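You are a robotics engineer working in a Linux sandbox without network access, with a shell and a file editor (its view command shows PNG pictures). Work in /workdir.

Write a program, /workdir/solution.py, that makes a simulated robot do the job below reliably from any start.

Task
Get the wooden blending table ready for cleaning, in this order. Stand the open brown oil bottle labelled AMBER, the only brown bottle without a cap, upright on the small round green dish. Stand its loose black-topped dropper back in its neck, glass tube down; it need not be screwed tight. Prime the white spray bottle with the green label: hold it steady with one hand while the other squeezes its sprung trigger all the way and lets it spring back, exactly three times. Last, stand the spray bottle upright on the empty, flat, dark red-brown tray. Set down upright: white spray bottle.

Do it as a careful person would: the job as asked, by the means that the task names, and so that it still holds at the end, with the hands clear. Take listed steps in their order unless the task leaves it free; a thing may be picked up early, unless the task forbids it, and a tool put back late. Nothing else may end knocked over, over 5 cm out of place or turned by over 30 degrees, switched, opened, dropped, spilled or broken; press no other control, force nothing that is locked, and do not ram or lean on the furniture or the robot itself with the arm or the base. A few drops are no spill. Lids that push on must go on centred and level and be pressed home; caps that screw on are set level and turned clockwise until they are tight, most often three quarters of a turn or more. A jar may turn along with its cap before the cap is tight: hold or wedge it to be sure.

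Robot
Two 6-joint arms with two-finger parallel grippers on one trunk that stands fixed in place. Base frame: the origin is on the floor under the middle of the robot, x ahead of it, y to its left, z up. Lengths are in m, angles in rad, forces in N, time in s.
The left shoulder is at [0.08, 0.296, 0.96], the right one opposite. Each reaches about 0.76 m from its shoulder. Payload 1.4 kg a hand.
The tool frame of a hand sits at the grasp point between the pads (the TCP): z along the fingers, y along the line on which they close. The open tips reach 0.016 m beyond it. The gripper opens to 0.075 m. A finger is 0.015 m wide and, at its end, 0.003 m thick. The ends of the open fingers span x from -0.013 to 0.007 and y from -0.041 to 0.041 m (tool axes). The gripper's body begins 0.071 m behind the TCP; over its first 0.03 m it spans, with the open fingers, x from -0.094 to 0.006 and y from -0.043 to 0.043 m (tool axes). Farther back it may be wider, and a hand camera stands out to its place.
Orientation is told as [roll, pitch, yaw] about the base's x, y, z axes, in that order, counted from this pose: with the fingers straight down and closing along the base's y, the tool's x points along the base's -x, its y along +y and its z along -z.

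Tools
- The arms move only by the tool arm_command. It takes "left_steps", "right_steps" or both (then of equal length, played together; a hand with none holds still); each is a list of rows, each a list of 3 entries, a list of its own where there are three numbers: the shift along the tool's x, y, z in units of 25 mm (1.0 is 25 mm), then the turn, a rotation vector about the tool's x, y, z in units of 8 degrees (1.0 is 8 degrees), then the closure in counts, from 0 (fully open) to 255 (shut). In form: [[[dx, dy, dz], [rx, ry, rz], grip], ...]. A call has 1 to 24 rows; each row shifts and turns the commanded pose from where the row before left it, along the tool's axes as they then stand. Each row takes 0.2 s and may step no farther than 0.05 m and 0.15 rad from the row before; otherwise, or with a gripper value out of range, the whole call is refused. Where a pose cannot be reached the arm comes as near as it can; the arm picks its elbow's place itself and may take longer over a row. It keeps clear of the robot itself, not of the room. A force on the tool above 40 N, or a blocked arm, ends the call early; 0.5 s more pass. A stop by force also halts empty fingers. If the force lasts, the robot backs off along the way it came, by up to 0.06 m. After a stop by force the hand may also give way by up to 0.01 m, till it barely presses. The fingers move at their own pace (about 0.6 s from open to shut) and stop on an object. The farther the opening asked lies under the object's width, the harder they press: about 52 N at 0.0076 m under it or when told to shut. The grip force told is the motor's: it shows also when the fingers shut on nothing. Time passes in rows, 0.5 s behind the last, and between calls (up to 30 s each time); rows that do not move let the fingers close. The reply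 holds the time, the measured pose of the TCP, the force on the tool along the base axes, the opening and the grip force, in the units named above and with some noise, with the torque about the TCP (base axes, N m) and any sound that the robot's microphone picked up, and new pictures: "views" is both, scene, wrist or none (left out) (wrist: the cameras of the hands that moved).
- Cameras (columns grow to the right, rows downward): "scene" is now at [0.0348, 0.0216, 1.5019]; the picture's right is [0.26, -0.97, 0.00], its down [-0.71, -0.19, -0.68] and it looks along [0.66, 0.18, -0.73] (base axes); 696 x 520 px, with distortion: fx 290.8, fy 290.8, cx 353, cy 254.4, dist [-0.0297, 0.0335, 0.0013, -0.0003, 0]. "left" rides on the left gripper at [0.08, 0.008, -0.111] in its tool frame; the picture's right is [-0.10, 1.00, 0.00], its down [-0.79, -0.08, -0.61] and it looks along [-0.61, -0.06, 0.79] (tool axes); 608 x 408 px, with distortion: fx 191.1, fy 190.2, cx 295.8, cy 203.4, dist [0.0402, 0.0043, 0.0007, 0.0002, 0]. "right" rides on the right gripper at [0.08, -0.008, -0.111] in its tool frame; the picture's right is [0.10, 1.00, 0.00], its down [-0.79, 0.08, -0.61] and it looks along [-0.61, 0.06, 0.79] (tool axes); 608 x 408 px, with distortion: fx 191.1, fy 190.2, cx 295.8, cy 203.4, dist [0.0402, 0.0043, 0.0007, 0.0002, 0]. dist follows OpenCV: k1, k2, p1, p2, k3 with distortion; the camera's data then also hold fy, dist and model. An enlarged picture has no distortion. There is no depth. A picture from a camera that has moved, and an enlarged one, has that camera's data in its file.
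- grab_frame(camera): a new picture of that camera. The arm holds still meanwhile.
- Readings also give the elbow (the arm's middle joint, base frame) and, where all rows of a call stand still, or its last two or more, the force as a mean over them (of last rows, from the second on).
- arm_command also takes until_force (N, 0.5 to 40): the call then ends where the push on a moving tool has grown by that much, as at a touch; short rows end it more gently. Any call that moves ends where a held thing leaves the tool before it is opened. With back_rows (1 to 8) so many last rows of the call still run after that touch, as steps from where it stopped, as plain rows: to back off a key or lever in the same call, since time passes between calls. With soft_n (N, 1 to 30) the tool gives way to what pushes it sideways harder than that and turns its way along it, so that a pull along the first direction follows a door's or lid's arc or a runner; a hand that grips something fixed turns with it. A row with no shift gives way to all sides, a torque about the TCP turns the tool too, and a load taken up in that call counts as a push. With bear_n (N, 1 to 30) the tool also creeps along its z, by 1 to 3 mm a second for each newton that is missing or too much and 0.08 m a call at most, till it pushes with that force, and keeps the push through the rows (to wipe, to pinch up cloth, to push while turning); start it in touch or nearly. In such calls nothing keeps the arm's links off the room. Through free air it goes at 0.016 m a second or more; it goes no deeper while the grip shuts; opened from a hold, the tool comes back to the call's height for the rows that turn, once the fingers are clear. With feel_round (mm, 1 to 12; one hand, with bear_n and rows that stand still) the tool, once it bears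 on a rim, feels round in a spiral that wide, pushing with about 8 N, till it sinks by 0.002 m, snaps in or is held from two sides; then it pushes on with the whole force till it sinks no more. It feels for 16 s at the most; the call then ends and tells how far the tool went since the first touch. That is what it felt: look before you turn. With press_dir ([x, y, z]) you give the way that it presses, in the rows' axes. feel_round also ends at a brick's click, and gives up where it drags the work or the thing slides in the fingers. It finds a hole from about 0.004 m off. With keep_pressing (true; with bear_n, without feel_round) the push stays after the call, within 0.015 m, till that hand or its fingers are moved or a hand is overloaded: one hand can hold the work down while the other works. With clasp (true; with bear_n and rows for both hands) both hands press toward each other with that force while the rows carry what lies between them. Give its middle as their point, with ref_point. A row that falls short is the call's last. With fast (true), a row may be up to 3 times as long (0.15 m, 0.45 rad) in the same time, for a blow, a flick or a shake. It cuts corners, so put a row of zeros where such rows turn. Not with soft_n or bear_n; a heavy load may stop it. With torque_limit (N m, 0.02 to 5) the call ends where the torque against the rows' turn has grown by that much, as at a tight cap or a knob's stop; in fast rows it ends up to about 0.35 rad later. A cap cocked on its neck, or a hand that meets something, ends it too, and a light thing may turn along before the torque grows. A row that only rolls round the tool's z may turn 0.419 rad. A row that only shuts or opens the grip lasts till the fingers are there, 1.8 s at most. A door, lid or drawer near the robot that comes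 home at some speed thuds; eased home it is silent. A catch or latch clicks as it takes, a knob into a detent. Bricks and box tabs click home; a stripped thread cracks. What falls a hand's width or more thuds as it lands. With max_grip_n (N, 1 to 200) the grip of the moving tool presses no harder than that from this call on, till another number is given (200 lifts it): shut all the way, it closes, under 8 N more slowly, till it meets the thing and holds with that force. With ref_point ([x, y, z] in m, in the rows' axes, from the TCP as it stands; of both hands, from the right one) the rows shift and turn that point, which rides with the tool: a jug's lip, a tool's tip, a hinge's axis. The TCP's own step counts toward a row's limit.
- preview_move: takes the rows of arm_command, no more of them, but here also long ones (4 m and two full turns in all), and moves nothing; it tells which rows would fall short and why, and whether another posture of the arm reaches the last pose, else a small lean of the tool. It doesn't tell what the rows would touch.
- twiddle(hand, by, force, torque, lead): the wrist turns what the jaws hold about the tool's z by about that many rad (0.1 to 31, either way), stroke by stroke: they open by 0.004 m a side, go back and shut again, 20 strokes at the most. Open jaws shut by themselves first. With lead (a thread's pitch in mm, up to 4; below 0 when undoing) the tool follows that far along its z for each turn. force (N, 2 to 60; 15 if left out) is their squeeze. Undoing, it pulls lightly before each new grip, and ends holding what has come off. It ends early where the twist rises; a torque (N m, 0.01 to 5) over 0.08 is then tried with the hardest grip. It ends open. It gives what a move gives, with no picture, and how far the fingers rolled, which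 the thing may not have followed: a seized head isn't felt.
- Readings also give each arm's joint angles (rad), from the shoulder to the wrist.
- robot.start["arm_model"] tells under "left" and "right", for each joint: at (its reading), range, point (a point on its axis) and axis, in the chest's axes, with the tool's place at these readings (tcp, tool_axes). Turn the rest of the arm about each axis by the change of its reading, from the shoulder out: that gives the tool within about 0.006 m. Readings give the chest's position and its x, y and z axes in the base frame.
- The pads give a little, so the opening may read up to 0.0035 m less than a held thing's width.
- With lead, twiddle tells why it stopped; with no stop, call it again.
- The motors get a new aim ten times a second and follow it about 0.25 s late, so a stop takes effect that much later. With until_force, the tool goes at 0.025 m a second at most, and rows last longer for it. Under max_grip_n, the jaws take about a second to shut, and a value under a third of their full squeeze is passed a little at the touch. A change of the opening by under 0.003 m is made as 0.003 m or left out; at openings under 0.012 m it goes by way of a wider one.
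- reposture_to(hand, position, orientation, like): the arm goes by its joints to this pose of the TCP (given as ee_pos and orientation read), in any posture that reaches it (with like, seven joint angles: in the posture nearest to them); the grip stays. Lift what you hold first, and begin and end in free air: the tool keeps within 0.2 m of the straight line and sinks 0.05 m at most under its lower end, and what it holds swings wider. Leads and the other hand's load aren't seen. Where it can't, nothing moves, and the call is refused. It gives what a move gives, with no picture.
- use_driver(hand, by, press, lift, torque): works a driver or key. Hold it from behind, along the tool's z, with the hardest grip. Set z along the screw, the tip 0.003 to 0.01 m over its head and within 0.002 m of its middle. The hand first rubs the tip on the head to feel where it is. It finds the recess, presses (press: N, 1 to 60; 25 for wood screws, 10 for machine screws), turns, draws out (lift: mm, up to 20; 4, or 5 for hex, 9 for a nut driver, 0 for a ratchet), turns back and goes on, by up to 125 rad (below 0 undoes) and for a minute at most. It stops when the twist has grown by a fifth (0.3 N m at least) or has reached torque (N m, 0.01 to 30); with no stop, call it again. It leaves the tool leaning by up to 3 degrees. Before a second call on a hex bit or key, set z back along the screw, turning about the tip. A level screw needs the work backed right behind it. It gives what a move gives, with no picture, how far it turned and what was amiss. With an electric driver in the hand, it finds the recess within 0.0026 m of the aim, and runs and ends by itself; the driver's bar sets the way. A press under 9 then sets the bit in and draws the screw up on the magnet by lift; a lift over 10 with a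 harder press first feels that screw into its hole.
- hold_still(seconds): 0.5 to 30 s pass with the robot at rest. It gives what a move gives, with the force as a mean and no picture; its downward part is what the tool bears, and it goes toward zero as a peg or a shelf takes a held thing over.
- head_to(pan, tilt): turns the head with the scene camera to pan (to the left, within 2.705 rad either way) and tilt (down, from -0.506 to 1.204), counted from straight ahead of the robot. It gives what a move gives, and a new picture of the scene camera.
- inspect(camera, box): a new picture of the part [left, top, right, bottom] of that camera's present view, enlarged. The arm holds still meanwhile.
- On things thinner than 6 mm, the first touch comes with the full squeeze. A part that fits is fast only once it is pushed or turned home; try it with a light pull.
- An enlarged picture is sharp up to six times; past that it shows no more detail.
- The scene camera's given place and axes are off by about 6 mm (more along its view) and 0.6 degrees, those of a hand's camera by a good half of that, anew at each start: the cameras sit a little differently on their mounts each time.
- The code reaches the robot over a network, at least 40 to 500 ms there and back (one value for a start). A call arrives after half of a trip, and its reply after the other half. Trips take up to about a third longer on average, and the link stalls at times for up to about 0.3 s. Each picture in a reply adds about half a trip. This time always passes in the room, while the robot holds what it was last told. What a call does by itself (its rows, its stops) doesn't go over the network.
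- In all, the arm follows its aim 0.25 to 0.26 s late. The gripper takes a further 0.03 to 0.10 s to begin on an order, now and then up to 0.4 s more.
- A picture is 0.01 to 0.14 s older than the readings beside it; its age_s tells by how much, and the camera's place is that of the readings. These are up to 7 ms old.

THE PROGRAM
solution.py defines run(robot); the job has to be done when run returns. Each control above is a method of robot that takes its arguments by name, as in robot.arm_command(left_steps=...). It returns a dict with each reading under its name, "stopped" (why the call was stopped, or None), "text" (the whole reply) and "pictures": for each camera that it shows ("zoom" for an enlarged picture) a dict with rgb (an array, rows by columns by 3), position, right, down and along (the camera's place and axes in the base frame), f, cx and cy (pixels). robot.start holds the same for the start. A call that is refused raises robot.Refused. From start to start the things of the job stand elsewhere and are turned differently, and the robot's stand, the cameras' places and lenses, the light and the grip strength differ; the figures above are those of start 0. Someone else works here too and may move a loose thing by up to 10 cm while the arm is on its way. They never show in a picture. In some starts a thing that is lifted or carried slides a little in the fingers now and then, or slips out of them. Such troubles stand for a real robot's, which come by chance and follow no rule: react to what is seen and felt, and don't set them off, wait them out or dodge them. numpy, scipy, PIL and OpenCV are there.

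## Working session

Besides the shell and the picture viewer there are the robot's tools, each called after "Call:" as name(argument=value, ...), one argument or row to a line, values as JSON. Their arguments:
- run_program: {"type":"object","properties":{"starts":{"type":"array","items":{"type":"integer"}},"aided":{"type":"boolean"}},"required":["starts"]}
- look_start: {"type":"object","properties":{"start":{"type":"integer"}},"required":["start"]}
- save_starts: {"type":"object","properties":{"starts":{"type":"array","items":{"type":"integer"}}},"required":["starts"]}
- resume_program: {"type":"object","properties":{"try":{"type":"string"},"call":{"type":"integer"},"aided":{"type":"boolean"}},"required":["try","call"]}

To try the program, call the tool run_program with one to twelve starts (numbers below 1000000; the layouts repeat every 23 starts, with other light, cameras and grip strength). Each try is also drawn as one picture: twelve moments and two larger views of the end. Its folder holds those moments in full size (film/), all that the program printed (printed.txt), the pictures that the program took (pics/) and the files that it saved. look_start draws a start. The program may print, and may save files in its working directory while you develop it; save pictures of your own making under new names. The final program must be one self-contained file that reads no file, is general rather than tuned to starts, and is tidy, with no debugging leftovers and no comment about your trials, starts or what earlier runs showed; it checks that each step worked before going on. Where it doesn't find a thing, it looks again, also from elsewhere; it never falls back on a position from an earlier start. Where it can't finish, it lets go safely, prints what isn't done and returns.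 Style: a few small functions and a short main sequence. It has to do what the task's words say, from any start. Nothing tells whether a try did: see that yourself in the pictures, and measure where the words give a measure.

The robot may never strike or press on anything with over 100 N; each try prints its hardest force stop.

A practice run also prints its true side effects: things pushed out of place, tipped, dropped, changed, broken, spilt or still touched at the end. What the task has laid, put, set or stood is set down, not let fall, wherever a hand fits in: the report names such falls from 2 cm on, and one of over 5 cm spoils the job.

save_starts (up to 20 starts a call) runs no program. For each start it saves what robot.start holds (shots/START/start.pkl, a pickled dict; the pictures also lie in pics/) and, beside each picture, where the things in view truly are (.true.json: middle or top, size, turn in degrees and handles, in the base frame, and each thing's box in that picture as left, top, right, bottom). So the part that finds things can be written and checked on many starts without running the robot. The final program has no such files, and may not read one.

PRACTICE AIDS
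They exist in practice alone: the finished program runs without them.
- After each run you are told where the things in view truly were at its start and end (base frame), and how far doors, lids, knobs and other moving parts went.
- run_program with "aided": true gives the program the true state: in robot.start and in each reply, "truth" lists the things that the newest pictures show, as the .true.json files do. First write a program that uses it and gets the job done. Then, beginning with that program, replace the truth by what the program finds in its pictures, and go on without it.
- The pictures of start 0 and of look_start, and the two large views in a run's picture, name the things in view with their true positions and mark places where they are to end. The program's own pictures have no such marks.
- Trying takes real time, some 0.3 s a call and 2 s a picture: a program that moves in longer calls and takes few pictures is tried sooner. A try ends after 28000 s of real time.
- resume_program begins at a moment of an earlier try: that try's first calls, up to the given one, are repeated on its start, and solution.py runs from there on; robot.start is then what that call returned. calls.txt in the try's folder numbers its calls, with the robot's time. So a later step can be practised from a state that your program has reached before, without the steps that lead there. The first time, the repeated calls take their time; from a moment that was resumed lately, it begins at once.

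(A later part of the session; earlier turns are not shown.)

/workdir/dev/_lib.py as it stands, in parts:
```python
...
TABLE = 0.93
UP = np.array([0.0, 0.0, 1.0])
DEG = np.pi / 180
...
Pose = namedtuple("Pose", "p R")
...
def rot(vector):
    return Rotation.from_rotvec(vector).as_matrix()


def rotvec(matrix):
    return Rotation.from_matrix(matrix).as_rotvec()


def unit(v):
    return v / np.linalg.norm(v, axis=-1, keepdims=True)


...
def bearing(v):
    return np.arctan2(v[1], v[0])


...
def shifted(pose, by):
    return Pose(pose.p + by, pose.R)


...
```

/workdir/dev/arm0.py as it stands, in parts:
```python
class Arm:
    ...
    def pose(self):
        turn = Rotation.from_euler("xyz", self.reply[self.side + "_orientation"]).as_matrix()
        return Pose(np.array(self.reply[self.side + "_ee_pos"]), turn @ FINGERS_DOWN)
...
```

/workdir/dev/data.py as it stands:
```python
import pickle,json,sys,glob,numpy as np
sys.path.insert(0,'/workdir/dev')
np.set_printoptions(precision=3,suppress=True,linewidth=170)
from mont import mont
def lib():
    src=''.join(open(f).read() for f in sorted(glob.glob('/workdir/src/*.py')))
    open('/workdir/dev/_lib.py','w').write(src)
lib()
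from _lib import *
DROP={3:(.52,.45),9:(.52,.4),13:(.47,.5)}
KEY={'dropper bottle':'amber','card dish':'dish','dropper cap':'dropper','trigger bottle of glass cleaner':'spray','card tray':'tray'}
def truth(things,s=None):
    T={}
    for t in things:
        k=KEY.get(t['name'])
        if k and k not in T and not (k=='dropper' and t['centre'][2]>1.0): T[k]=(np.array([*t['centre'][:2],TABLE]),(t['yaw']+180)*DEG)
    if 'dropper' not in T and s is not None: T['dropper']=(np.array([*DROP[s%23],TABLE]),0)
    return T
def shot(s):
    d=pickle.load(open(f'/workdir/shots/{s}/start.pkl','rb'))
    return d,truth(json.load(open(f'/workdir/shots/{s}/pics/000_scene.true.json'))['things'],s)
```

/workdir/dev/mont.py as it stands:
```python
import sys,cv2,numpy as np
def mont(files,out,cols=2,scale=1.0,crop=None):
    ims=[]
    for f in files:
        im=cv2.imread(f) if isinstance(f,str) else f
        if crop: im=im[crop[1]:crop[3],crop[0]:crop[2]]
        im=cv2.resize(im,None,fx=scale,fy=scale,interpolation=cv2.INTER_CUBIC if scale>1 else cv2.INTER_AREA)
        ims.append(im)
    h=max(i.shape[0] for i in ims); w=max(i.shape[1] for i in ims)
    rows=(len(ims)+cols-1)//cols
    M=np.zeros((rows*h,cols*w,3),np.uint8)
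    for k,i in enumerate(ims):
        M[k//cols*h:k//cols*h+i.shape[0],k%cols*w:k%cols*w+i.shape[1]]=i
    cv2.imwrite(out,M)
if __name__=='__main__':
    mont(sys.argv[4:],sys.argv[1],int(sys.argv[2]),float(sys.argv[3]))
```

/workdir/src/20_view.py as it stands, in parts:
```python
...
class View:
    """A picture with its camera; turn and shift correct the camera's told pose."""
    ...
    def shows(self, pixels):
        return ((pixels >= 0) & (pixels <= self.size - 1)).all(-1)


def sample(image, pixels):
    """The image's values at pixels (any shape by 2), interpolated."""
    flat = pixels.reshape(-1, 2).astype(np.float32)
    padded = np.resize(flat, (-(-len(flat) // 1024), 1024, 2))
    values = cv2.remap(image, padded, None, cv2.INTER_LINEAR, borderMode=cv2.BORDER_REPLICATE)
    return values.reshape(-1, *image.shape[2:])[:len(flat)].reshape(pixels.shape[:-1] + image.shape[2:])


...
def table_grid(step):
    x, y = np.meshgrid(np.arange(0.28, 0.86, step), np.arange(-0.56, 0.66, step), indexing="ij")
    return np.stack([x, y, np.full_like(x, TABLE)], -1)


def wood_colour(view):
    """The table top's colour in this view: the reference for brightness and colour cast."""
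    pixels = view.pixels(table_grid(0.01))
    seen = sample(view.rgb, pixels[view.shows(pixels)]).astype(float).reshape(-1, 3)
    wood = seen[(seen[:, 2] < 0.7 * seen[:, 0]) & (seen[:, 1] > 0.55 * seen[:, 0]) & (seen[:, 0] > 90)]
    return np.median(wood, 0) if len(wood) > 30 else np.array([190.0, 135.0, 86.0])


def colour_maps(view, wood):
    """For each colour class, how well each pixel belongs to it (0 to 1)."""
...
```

View /workdir/view/a.png

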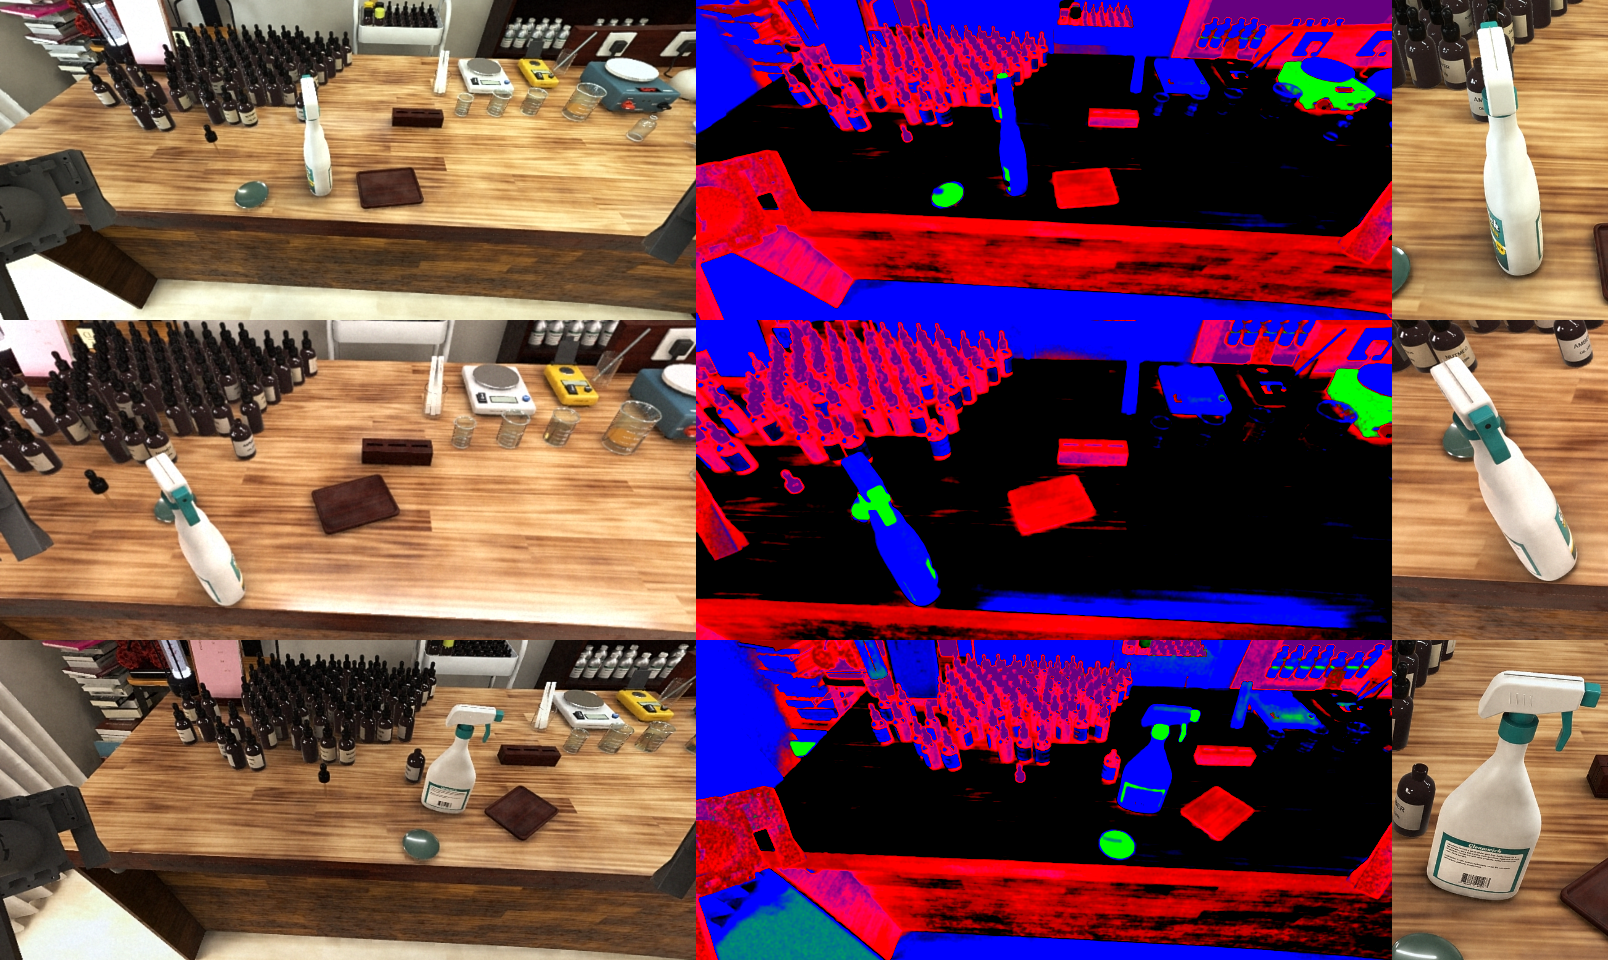

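```bash
cd /workdir
cat > src/30_shapes.py <<'E'


# ---------------------------------------------------------------- the things' shapes
# Convex parts as point clouds; the origin is the middle of the foot, x along the nozzle.

def rings(*levels, power=2):
    """Stacked rings from (half length, half width, height) in mm; a higher power squares them."""
    a = np.arange(0, 360, 7.5) * DEG
    c, s = (np.sign(f) * np.abs(f) ** (2 / power) for f in (np.cos(a), np.sin(a)))
    return np.vstack([np.c_[x * c, y * s, np.full_like(a, z)] for x, y, z in levels]) / 1000


def turned(*profile):
    return rings(*[(r, r, z) for r, z in profile])


def slab(half, *corners):
    """A plate of the given half thickness with (x, z) corners, in mm."""
    return np.array([(x, y, z) for x, z in corners for y in (-half, half)]) / 1000


SHAPES = {
    "bottle": [("oil", turned((19, 0), (21.6, 3), (21.6, 62), (21, 68), (19.3, 73), (16, 77.5), (11, 80.5))),
               ("oil", turned((8.6, 80), (8.6, 93)))],
    "dropper": [("black", turned((12.6, 63), (12.6, 81), (11.2, 84))),
                ("black", turned((6, 84), (6.3, 103), (5.3, 107), (2.5, 109.6)))],
    "dish": [("green", turned((25, 1), (38, 8.5), (39, 10)))],
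    "tray": [("dim", rings((75, 55, 2), (75, 55, 11), power=16))],
    "spray": [("pale", rings((47, 25, 0), (51, 29, 6), (51, 29, 100), (47, 27.5, 120), (37, 23.5, 140), power=2.8)),
              ("pale", rings((37, 23.5, 140), (24, 18, 160), (17, 15, 172), power=2.3)),
              ("pale", turned((15, 172), (13.5, 182), (13.5, 208))),
              ("pale", slab(11, (-40, 231), (-35, 226), (43, 248), (44, 268), (-22, 269), (-31, 261))),
              ("teal", turned((16, 208), (16, 227))),
              ("teal", slab(5, (30, 245), (38, 246), (44, 222), (37.5, 222))),
              ("teal", slab(5, (37.5, 222), (44, 222), (43, 201), (37, 201))),
              ("teal", slab(7, (45, 252), (60, 252), (60, 267), (45, 267)))],
}


def place(pose, local):
    return pose.p + local @ pose.R.T


def standing(p, yaw=0.0):
    return Pose(np.array([p[0], p[1], TABLE]), rot(UP * yaw))
E
cat > src/40_fit.py <<'E'


# ---------------------------------------------------------------- fitting outlines

class Sight:
    """A view with its colour maps and a mask of the pixels that the robot's own hands leave free."""

    def __init__(self, view, wood, covers=()):
        self.view, self.maps = view, colour_maps(view, wood)
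        self.free = np.ones(view.rgb.shape[:2], np.uint8)
        for cloud in covers:
            cv2.fillConvexPoly(self.free, cv2.convexHull(view.pixels(cloud).astype(np.int32)), 0)


def outline(view, shape, pose, count=50):
    """For each part: its colour, and the local points, pixels and outward normals of its visible outline."""
    hulls = []
    for colour, cloud in shape:
        pixels = view.pixels(place(pose, cloud)).astype(np.float32)
        order = cv2.convexHull(pixels, returnPoints=False)[:, 0]
        hulls.append((colour, cloud[order], pixels[order]))
    spacing = sum(cv2.arcLength(h[2], True) for h in hulls) / (count * (1 + len(hulls)))
    parts = []
    for colour, corners, hull in hulls:
        edges = np.roll(hull, -1, 0) - hull
        arc = np.r_[0, np.cumsum(np.linalg.norm(edges, axis=1))]
        at = np.interp(np.arange(0, arc[-1], spacing), arc, np.arange(len(arc)))
        k, share = at.astype(int), (at % 1)[:, None]
        local = corners[k] + share * (np.roll(corners, -1, 0) - corners)[k]
        pixels, normals = view.pixels(place(pose, local)), unit(edges[k][:, ::-1] * [1, -1])
        others = [h for c, _, h in hulls if c == colour and h is not hull]
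        keep = [all(cv2.pointPolygonTest(h, q, False) < 0 for h in others) for q in pixels + 2 * normals]
        if any(keep):
            parts.append((colour, local[keep], pixels[keep], normals[keep]))
    return parts


def slide(sight, shape, pose, reach):
    """Score and pose where the outline, slid across the picture by up to reach, best parts colour from ground."""
    view = sight.view
    metres = (place(pose, shape[0][1].mean(0)) - view.position) @ view.axes[2] / view.focal[0]
    steps = np.linspace(-reach, reach, 21) / metres
    shifts = np.stack(np.meshgrid(steps, steps), -1).reshape(-1, 1, 2)
    gap, scores = max(2.0, steps[1] - steps[0]), []
    for colour, _, pixels, normals in outline(view, shape, pose, 25):
        at = pixels + shifts
        contrast = sample(sight.maps[colour], at - gap * normals) - sample(sight.maps[colour], at + gap * normals)
        scores.append(contrast * view.shows(at) * sample(sight.free, at))
    score = np.hstack(scores).mean(1)
    return score.max(), shifted(pose, shifts[score.argmax(), 0] @ view.axes[:2] * metres)


def edges(sight, shape, pose, width):
    """Outline points, the pixels of the nearby edges, the normals, and how sure each edge is."""
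    offsets = np.arange(-np.ceil(2.5 * width) - 3, np.ceil(2.5 * width) + 4)
    found = []
    for colour, local, pixels, normals in outline(sight.view, shape, pose):
        line = pixels[:, None] + offsets[:, None] * normals[:, None]
        rgb, member = sample(sight.maps["rgb"], line), sample(sight.maps[colour], line)
        change = np.linalg.norm(rgb[:, 4:-2] - rgb[:, 2:-4], axis=2)
        own = member[:, :-6] * (1 - 0.7 * member[:, 6:]) * np.exp(-0.5 * (offsets[3:-3] / width) ** 2)
        weight = change ** 2 * own + 1e-9
        hit = pixels + normals * (weight @ offsets[3:-3] / weight.sum(1))[:, None]
        sure = (np.minimum(change / 0.1, 1) * own).max(1)
        seen = sight.view.shows(line).all(1) & (sample(sight.free, line[:, 2:-2]) > 0).all(1)
        found.append((local[seen], hit[seen], normals[seen], sure[seen]))
    return [np.concatenate(column) for column in zip(*found)]


def fit(sight, shape, guess, spread, start=None):
    """The pose that lays the outline on the picture's edges, and the share of the outline that is confirmed.

    spread: how far the guess may be off, along x, y, z (m) and about them (rad).
    """
    middle, start = shape[0][1].mean(0), start or guess

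    def pose_of(x):
        R = rot(x[3:]) @ guess.R
        return Pose(place(guess, middle) + x[:3] - R @ middle, R)

    x = np.r_[place(start, middle) - place(guess, middle), rotvec(start.R @ guess.R.T)]
    for width in (8, 6, 4, 3, 2, 2):
        local, hit, normals, sure = edges(sight, shape, pose_of(x), width)
        if sure.sum() < 12:
            return guess, 0.0

        def misses(x):
            off = ((sight.view.pixels(place(pose_of(x), local)) - hit) * normals).sum(1)
            return np.r_[sure * off / 4, x / spread]

        x = least_squares(misses, x, x_scale=np.r_[[0.001] * 3, [0.01] * 3], max_nfev=6).x
    return pose_of(x), float(np.mean(sure > 0.5))
E
cat >> dev/data.py <<'E'
def draw(sight,shape,pose,im=None,col=None):
    im=np.ascontiguousarray(sight.view.rgb[...,::-1]).copy() if im is None else im
    if col is None:
        local,hit,n,sure=edges(sight,shape,pose,2)
        for p,s in zip(sight.view.pixels(place(pose,local)),sure): cv2.circle(im,tuple(np.round(p).astype(int)),1,(0,255,0) if s>.5 else (0,0,255),-1)
    else:
        for _,_,px,_ in outline(sight.view,shape,pose):
            for p in px: cv2.circle(im,tuple(np.round(p).astype(int)),1,col,-1)
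    return im
E
cat > dev/t1.py <<'E'
from data import *
import time
ims=[]
for s in (0,13,17):
    L=pickle.load(open(glob.glob(f'/workdir/runs/007_start{s}/log.pkl')[0],'rb'))
    w=wood_colour(View(L['scene'])); T=truth(L['truth'])
    for name,k in KEY.items():
        kind={'amber':'bottle'}.get(k,k); S=Sight(View(L[name]),w); g=standing(*T[k]); t=time.time()
        sc,st=slide(S,SHAPES[kind],g,.02)
        p,q=fit(S,SHAPES[kind],g,np.array([.02,.02,.0003,.001,.001,.2 if k in('spray','tray') else .001]),st)
        print(s,k,round(sc,2),round(q,2),(p.p-g.p)*1000,rotvec(p.R@g.R.T)/DEG,round(time.time()-t,2))
        if s==17 or (s==0 and k=='spray'): ims.append(draw(S,SHAPES[kind],p)[:,120:580])
mont(ims,'/workdir/view/a.png',3,1)
E
cd dev; python3 t1.py
```

```text
0 amber 0.37 0.43 [ 4.049 -0.461  0.008] [0.002 0.001 0.   ] 0.02
0 dish 0.93 0.93 [ 1.092 -2.941  0.051] [ 0.008 -0.006 -0.   ] 0.02
0 dropper 0.9 0.89 [ 1.925 -2.081  0.046] [ 0.     0.003 -0.   ] 0.02
0 spray 0.51 0.7 [-0.845 -3.871  0.015] [0.026 0.008 0.92 ] 0.04
0 tray 0.66 0.57 [-2.588 -3.246  0.004] [ 0.001 -0.005  0.613] 0.02
13 amber 0.62 0.55 [ 8.981 -5.685  0.026] [-0.003  0.     0.   ] 0.02
13 dish 0.53 0.32 [ 5.534 -3.885  0.003] [ 0.001 -0.    -0.   ] 0.02
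13 dropper 0.89 0.67 [ 5.459 -3.311  0.044] [ 0.001  0.002 -0.   ] 0.02
13 spray 0.62 0.7 [8.043 0.599 0.042] [-0.016 -0.01   0.821] 0.04
13 tray 0.48 0.43 [  4.902 -12.276   0.004] [-0.001 -0.002 -0.026] 0.02
17 amber 0.96 0.92 [13.476 -1.674  0.072] [-0.001  0.005 -0.   ] 0.02
17 dish 1.0 1.0 [10.707 -0.578  0.099] [-0.005 -0.014  0.   ] 0.02
17 dropper 0.86 0.95 [11.734 -1.081  0.055] [0.001 0.003 0.   ] 0.02
17 spray 0.64 0.77 [12.992  0.391 -0.024] [ 0.001 -0.009  0.175] 0.05
17 tray 0.84 0.54 [12.607 -1.595 -0.008] [-0.    -0.    -0.326] 0.02
```

View /workdir/view/a.png

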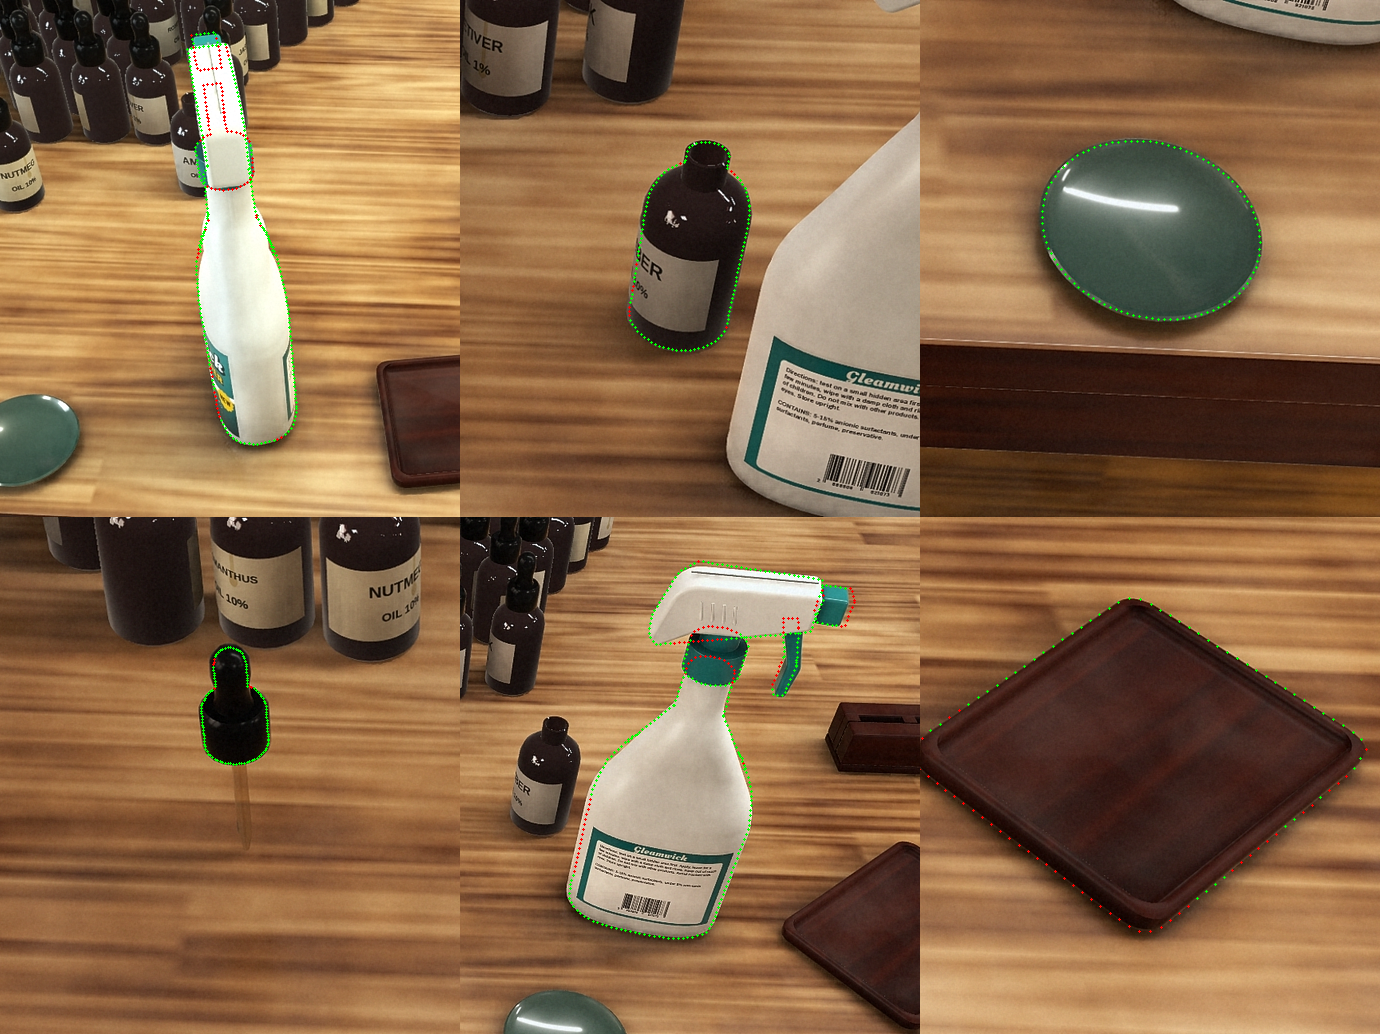

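```bash
cd /workdir
cat > src/45_find.py <<'E'


# ---------------------------------------------------------------- finding things

def lattice(toward, across, heights):
    return np.stack(np.meshgrid(toward, across, heights), -1).reshape(-1, 3) / 1000


def arc(radii, height, half=180):
    a = np.linspace(-half, half, 12) * DEG
    return np.array([(r * np.cos(t), r * np.sin(t), height) for r in radii for t in a]) / 1000


# Colour, whether it is wanted, and points (toward the camera, across, up) where that is tested.
PROBES = {
    "bottle": [("dark", True, lattice(0, [-10, 0, 10], [68, 76])), ("dark", True, lattice(20, [-7, 0, 7], 5)),
               ("oil", True, lattice(0, [-14, 0, 14], [20, 35, 50])), ("oil", False, arc([33], 0, 80)),
               ("oil", False, lattice(0, [-30, 30, 0], [15, 45, 115]))],
    "dropper": [("black", True, lattice(0, [-6, 0, 6], [68, 74, 80])), ("black", True, lattice(0, 0, [92, 100])),
                ("oil", False, lattice(0, [-20, 20], [62, 72, 82])), ("oil", False, lattice(12, [-8, 0, 8], [40, 52]))],
    "dish": [("green", True, arc([15, 30], 8)), ("green", False, arc([48], 8))],
    "tray": [("dim", True, arc([25, 48], 4)), ("dim", False, arc([100], 4))],
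    "spray": [("pale", True, lattice(0, [-15, 0, 15], [105, 130, 150])), ("pale", True, lattice(0, 0, [180, 195, 260])),
              ("pale", True, lattice(22, [-8, 8], 3)), ("pale", False, lattice(0, [-28, 28], [185, 195])),
              ("pale", False, arc([60], 0, 70))],
}
YAWS = {"spray": np.arange(0, 360, 15) * DEG, "tray": np.arange(0, 180, 10) * DEG}


def candidates(sight, kind, most=5):
    """The places on the table where the colours best suit a standing thing of this kind."""
    spots = table_grid(0.004).reshape(-1, 3)
    score = np.ones(len(spots))
    for colour, wanted, points in PROBES[kind]:
        toward = unit((sight.view.position - spots) * [1, 1, 0])
        frames = np.stack([toward, np.cross(UP, toward), np.broadcast_to(UP, toward.shape)], 1)
        pixels = sight.view.pixels(spots[:, None] + points @ frames)
        values = sample(sight.maps[colour], pixels)
        score *= ((values if wanted else 1 - values) * sight.view.shows(pixels)).mean(1)
        spots, score = spots[score > 0.12], score[score > 0.12]
        if not len(spots):
            return []
    best = []
    for spot in spots[np.argsort(-score)]:
        if len(best) < most and all(np.linalg.norm(spot - other) > 0.045 for other in best):
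            best.append(spot)
    return best


def capped(sight, pose):
    """Whether this bottle wears a black cap where an open one shows its brown neck."""
    frame = Pose(pose.p, rot(UP * bearing(sight.view.position - pose.p)))
    neck, shoulder = (np.median(sample(sight.maps["rgb"][..., 0], sight.view.pixels(place(frame, points))))
                      for points in (lattice(8, range(-5, 6), range(85, 92)), lattice(19, range(-9, 10), range(62, 73))))
    return neck < 0.6 * shoulder
E
cat > dev/t2.py <<'E'
from data import *
import time
def test(s,P,T):
    v=View(P); S=Sight(v,wood_colour(v)); o=[]; t=time.time()
    for k in ('amber','dish','dropper','spray','tray'):
        c=candidates(S,{'amber':'bottle'}.get(k,k)); d=[np.linalg.norm(x-T[k][0])*1000 for x in c]
        o.append(f"{k} {int(np.argmin(d))}/{len(c)} {min(d):3.0f}" if d and min(d)<45 else f"{k} -/{len(c)}    ")
    print(s,' | '.join(o),round(time.time()-t,2))
for s in range(23):
    d,T=shot(s); test(s,d['pictures']['scene'],T)
for s in (0,13,17):
    L=pickle.load(open(glob.glob(f'/workdir/runs/007_start{s}/log.pkl')[0],'rb')); test(s,L['scene'],truth(L['truth']))
E
cd dev; python3 t2.py
```

```text
0 amber -/5     | dish 2/4   7 | dropper 0/5   4 | spray 0/5  10 | tray 0/5  12 0.54
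1 amber 0/5  21 | dish 0/5  17 | dropper 0/5  24 | spray 0/4   6 | tray 0/5  12 0.43
2 amber 0/5  12 | dish 0/5   8 | dropper 0/5  12 | spray 0/5   6 | tray 0/5  18 0.42
3 amber -/5     | dish -/5     | dropper -/5     | spray 0/5  15 | tray 0/5   7 0.42
4 amber -/5     | dish 0/5  14 | dropper 0/5  17 | spray 0/5  18 | tray 0/5   4 0.42
5 amber -/5     | dish 0/5  21 | dropper 0/5   6 | spray 0/5  16 | tray 0/5  16 0.46
6 amber 0/5  12 | dish 0/5  10 | dropper 0/5  12 | spray 0/5   4 | tray 1/5  36 0.43
7 amber -/5     | dish 0/5  10 | dropper 0/5  11 | spray 0/5  25 | tray 0/5   6 0.41
8 amber 1/5  13 | dish 0/5  13 | dropper 0/5  17 | spray 0/5  22 | tray -/5     0.42
9 amber -/5     | dish 3/5  34 | dropper -/5     | spray 0/5  10 | tray 0/5  14 0.41
10 amber 1/5  10 | dish 0/5   8 | dropper 0/5  10 | spray 0/5   9 | tray 0/5   8 0.46
11 amber 0/5   5 | dish 0/5   9 | dropper 0/5   7 | spray 0/5  11 | tray 0/5   6 0.42
12 amber 0/5   9 | dish 0/5  10 | dropper 0/5  11 | spray 0/5  19 | tray 1/5  11 0.43
13 amber 1/5  20 | dish 1/5  11 | dropper -/5     | spray 0/5  13 | tray 0/5  18 0.4
14 amber 0/5   8 | dish 0/5   9 | dropper 0/5  15 | spray 0/5  16 | tray 1/5  17 0.42
15 amber 0/5  19 | dish 0/5  16 | dropper 0/5  12 | spray 0/5   9 | tray 1/5  17 0.45
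16 amber 0/5  21 | dish 0/5  12 | dropper 0/5  14 | spray 0/5   3 | tray 1/5  33 0.42
17 amber 0/5  17 | dish 0/5  18 | dropper 0/5  11 | spray 0/5  18 | tray -/5     0.41
18 amber 1/5   5 | dish 0/3  17 | dropper -/5     | spray 0/5   4 | tray 0/5  17 0.42
19 amber 0/5  14 | dish 0/5  13 | dropper 0/5  16 | spray 0/4  20 | tray 1/5  21 0.41
20 amber 1/5  10 | dish 0/5   9 | dropper 0/5   7 | spray 0/5   5 | tray 1/5  33 0.47
21 amber 1/5   7 | dish 0/5   5 | dropper 2/5   7 | spray 0/5   9 | tray 0/5   6 0.42
22 amber -/5     | dish 0/5   9 | dropper 0/5   8 | spray 0/5   9 | tray 1/5  25 0.43
0 amber -/5     | dish 0/5   4 | dropper 0/5   4 | spray 0/5  21 | tray 0/5  16 0.4
13 amber 0/5  16 | dish 0/5  15 | dropper 0/5   7 | spray 0/5  16 | tray 0/5  16 0.41
17 amber 0/5  17 | dish 0/5  14 | dropper 0/5  14 | spray 0/4  15 | tray 0/5  12 0.51
```

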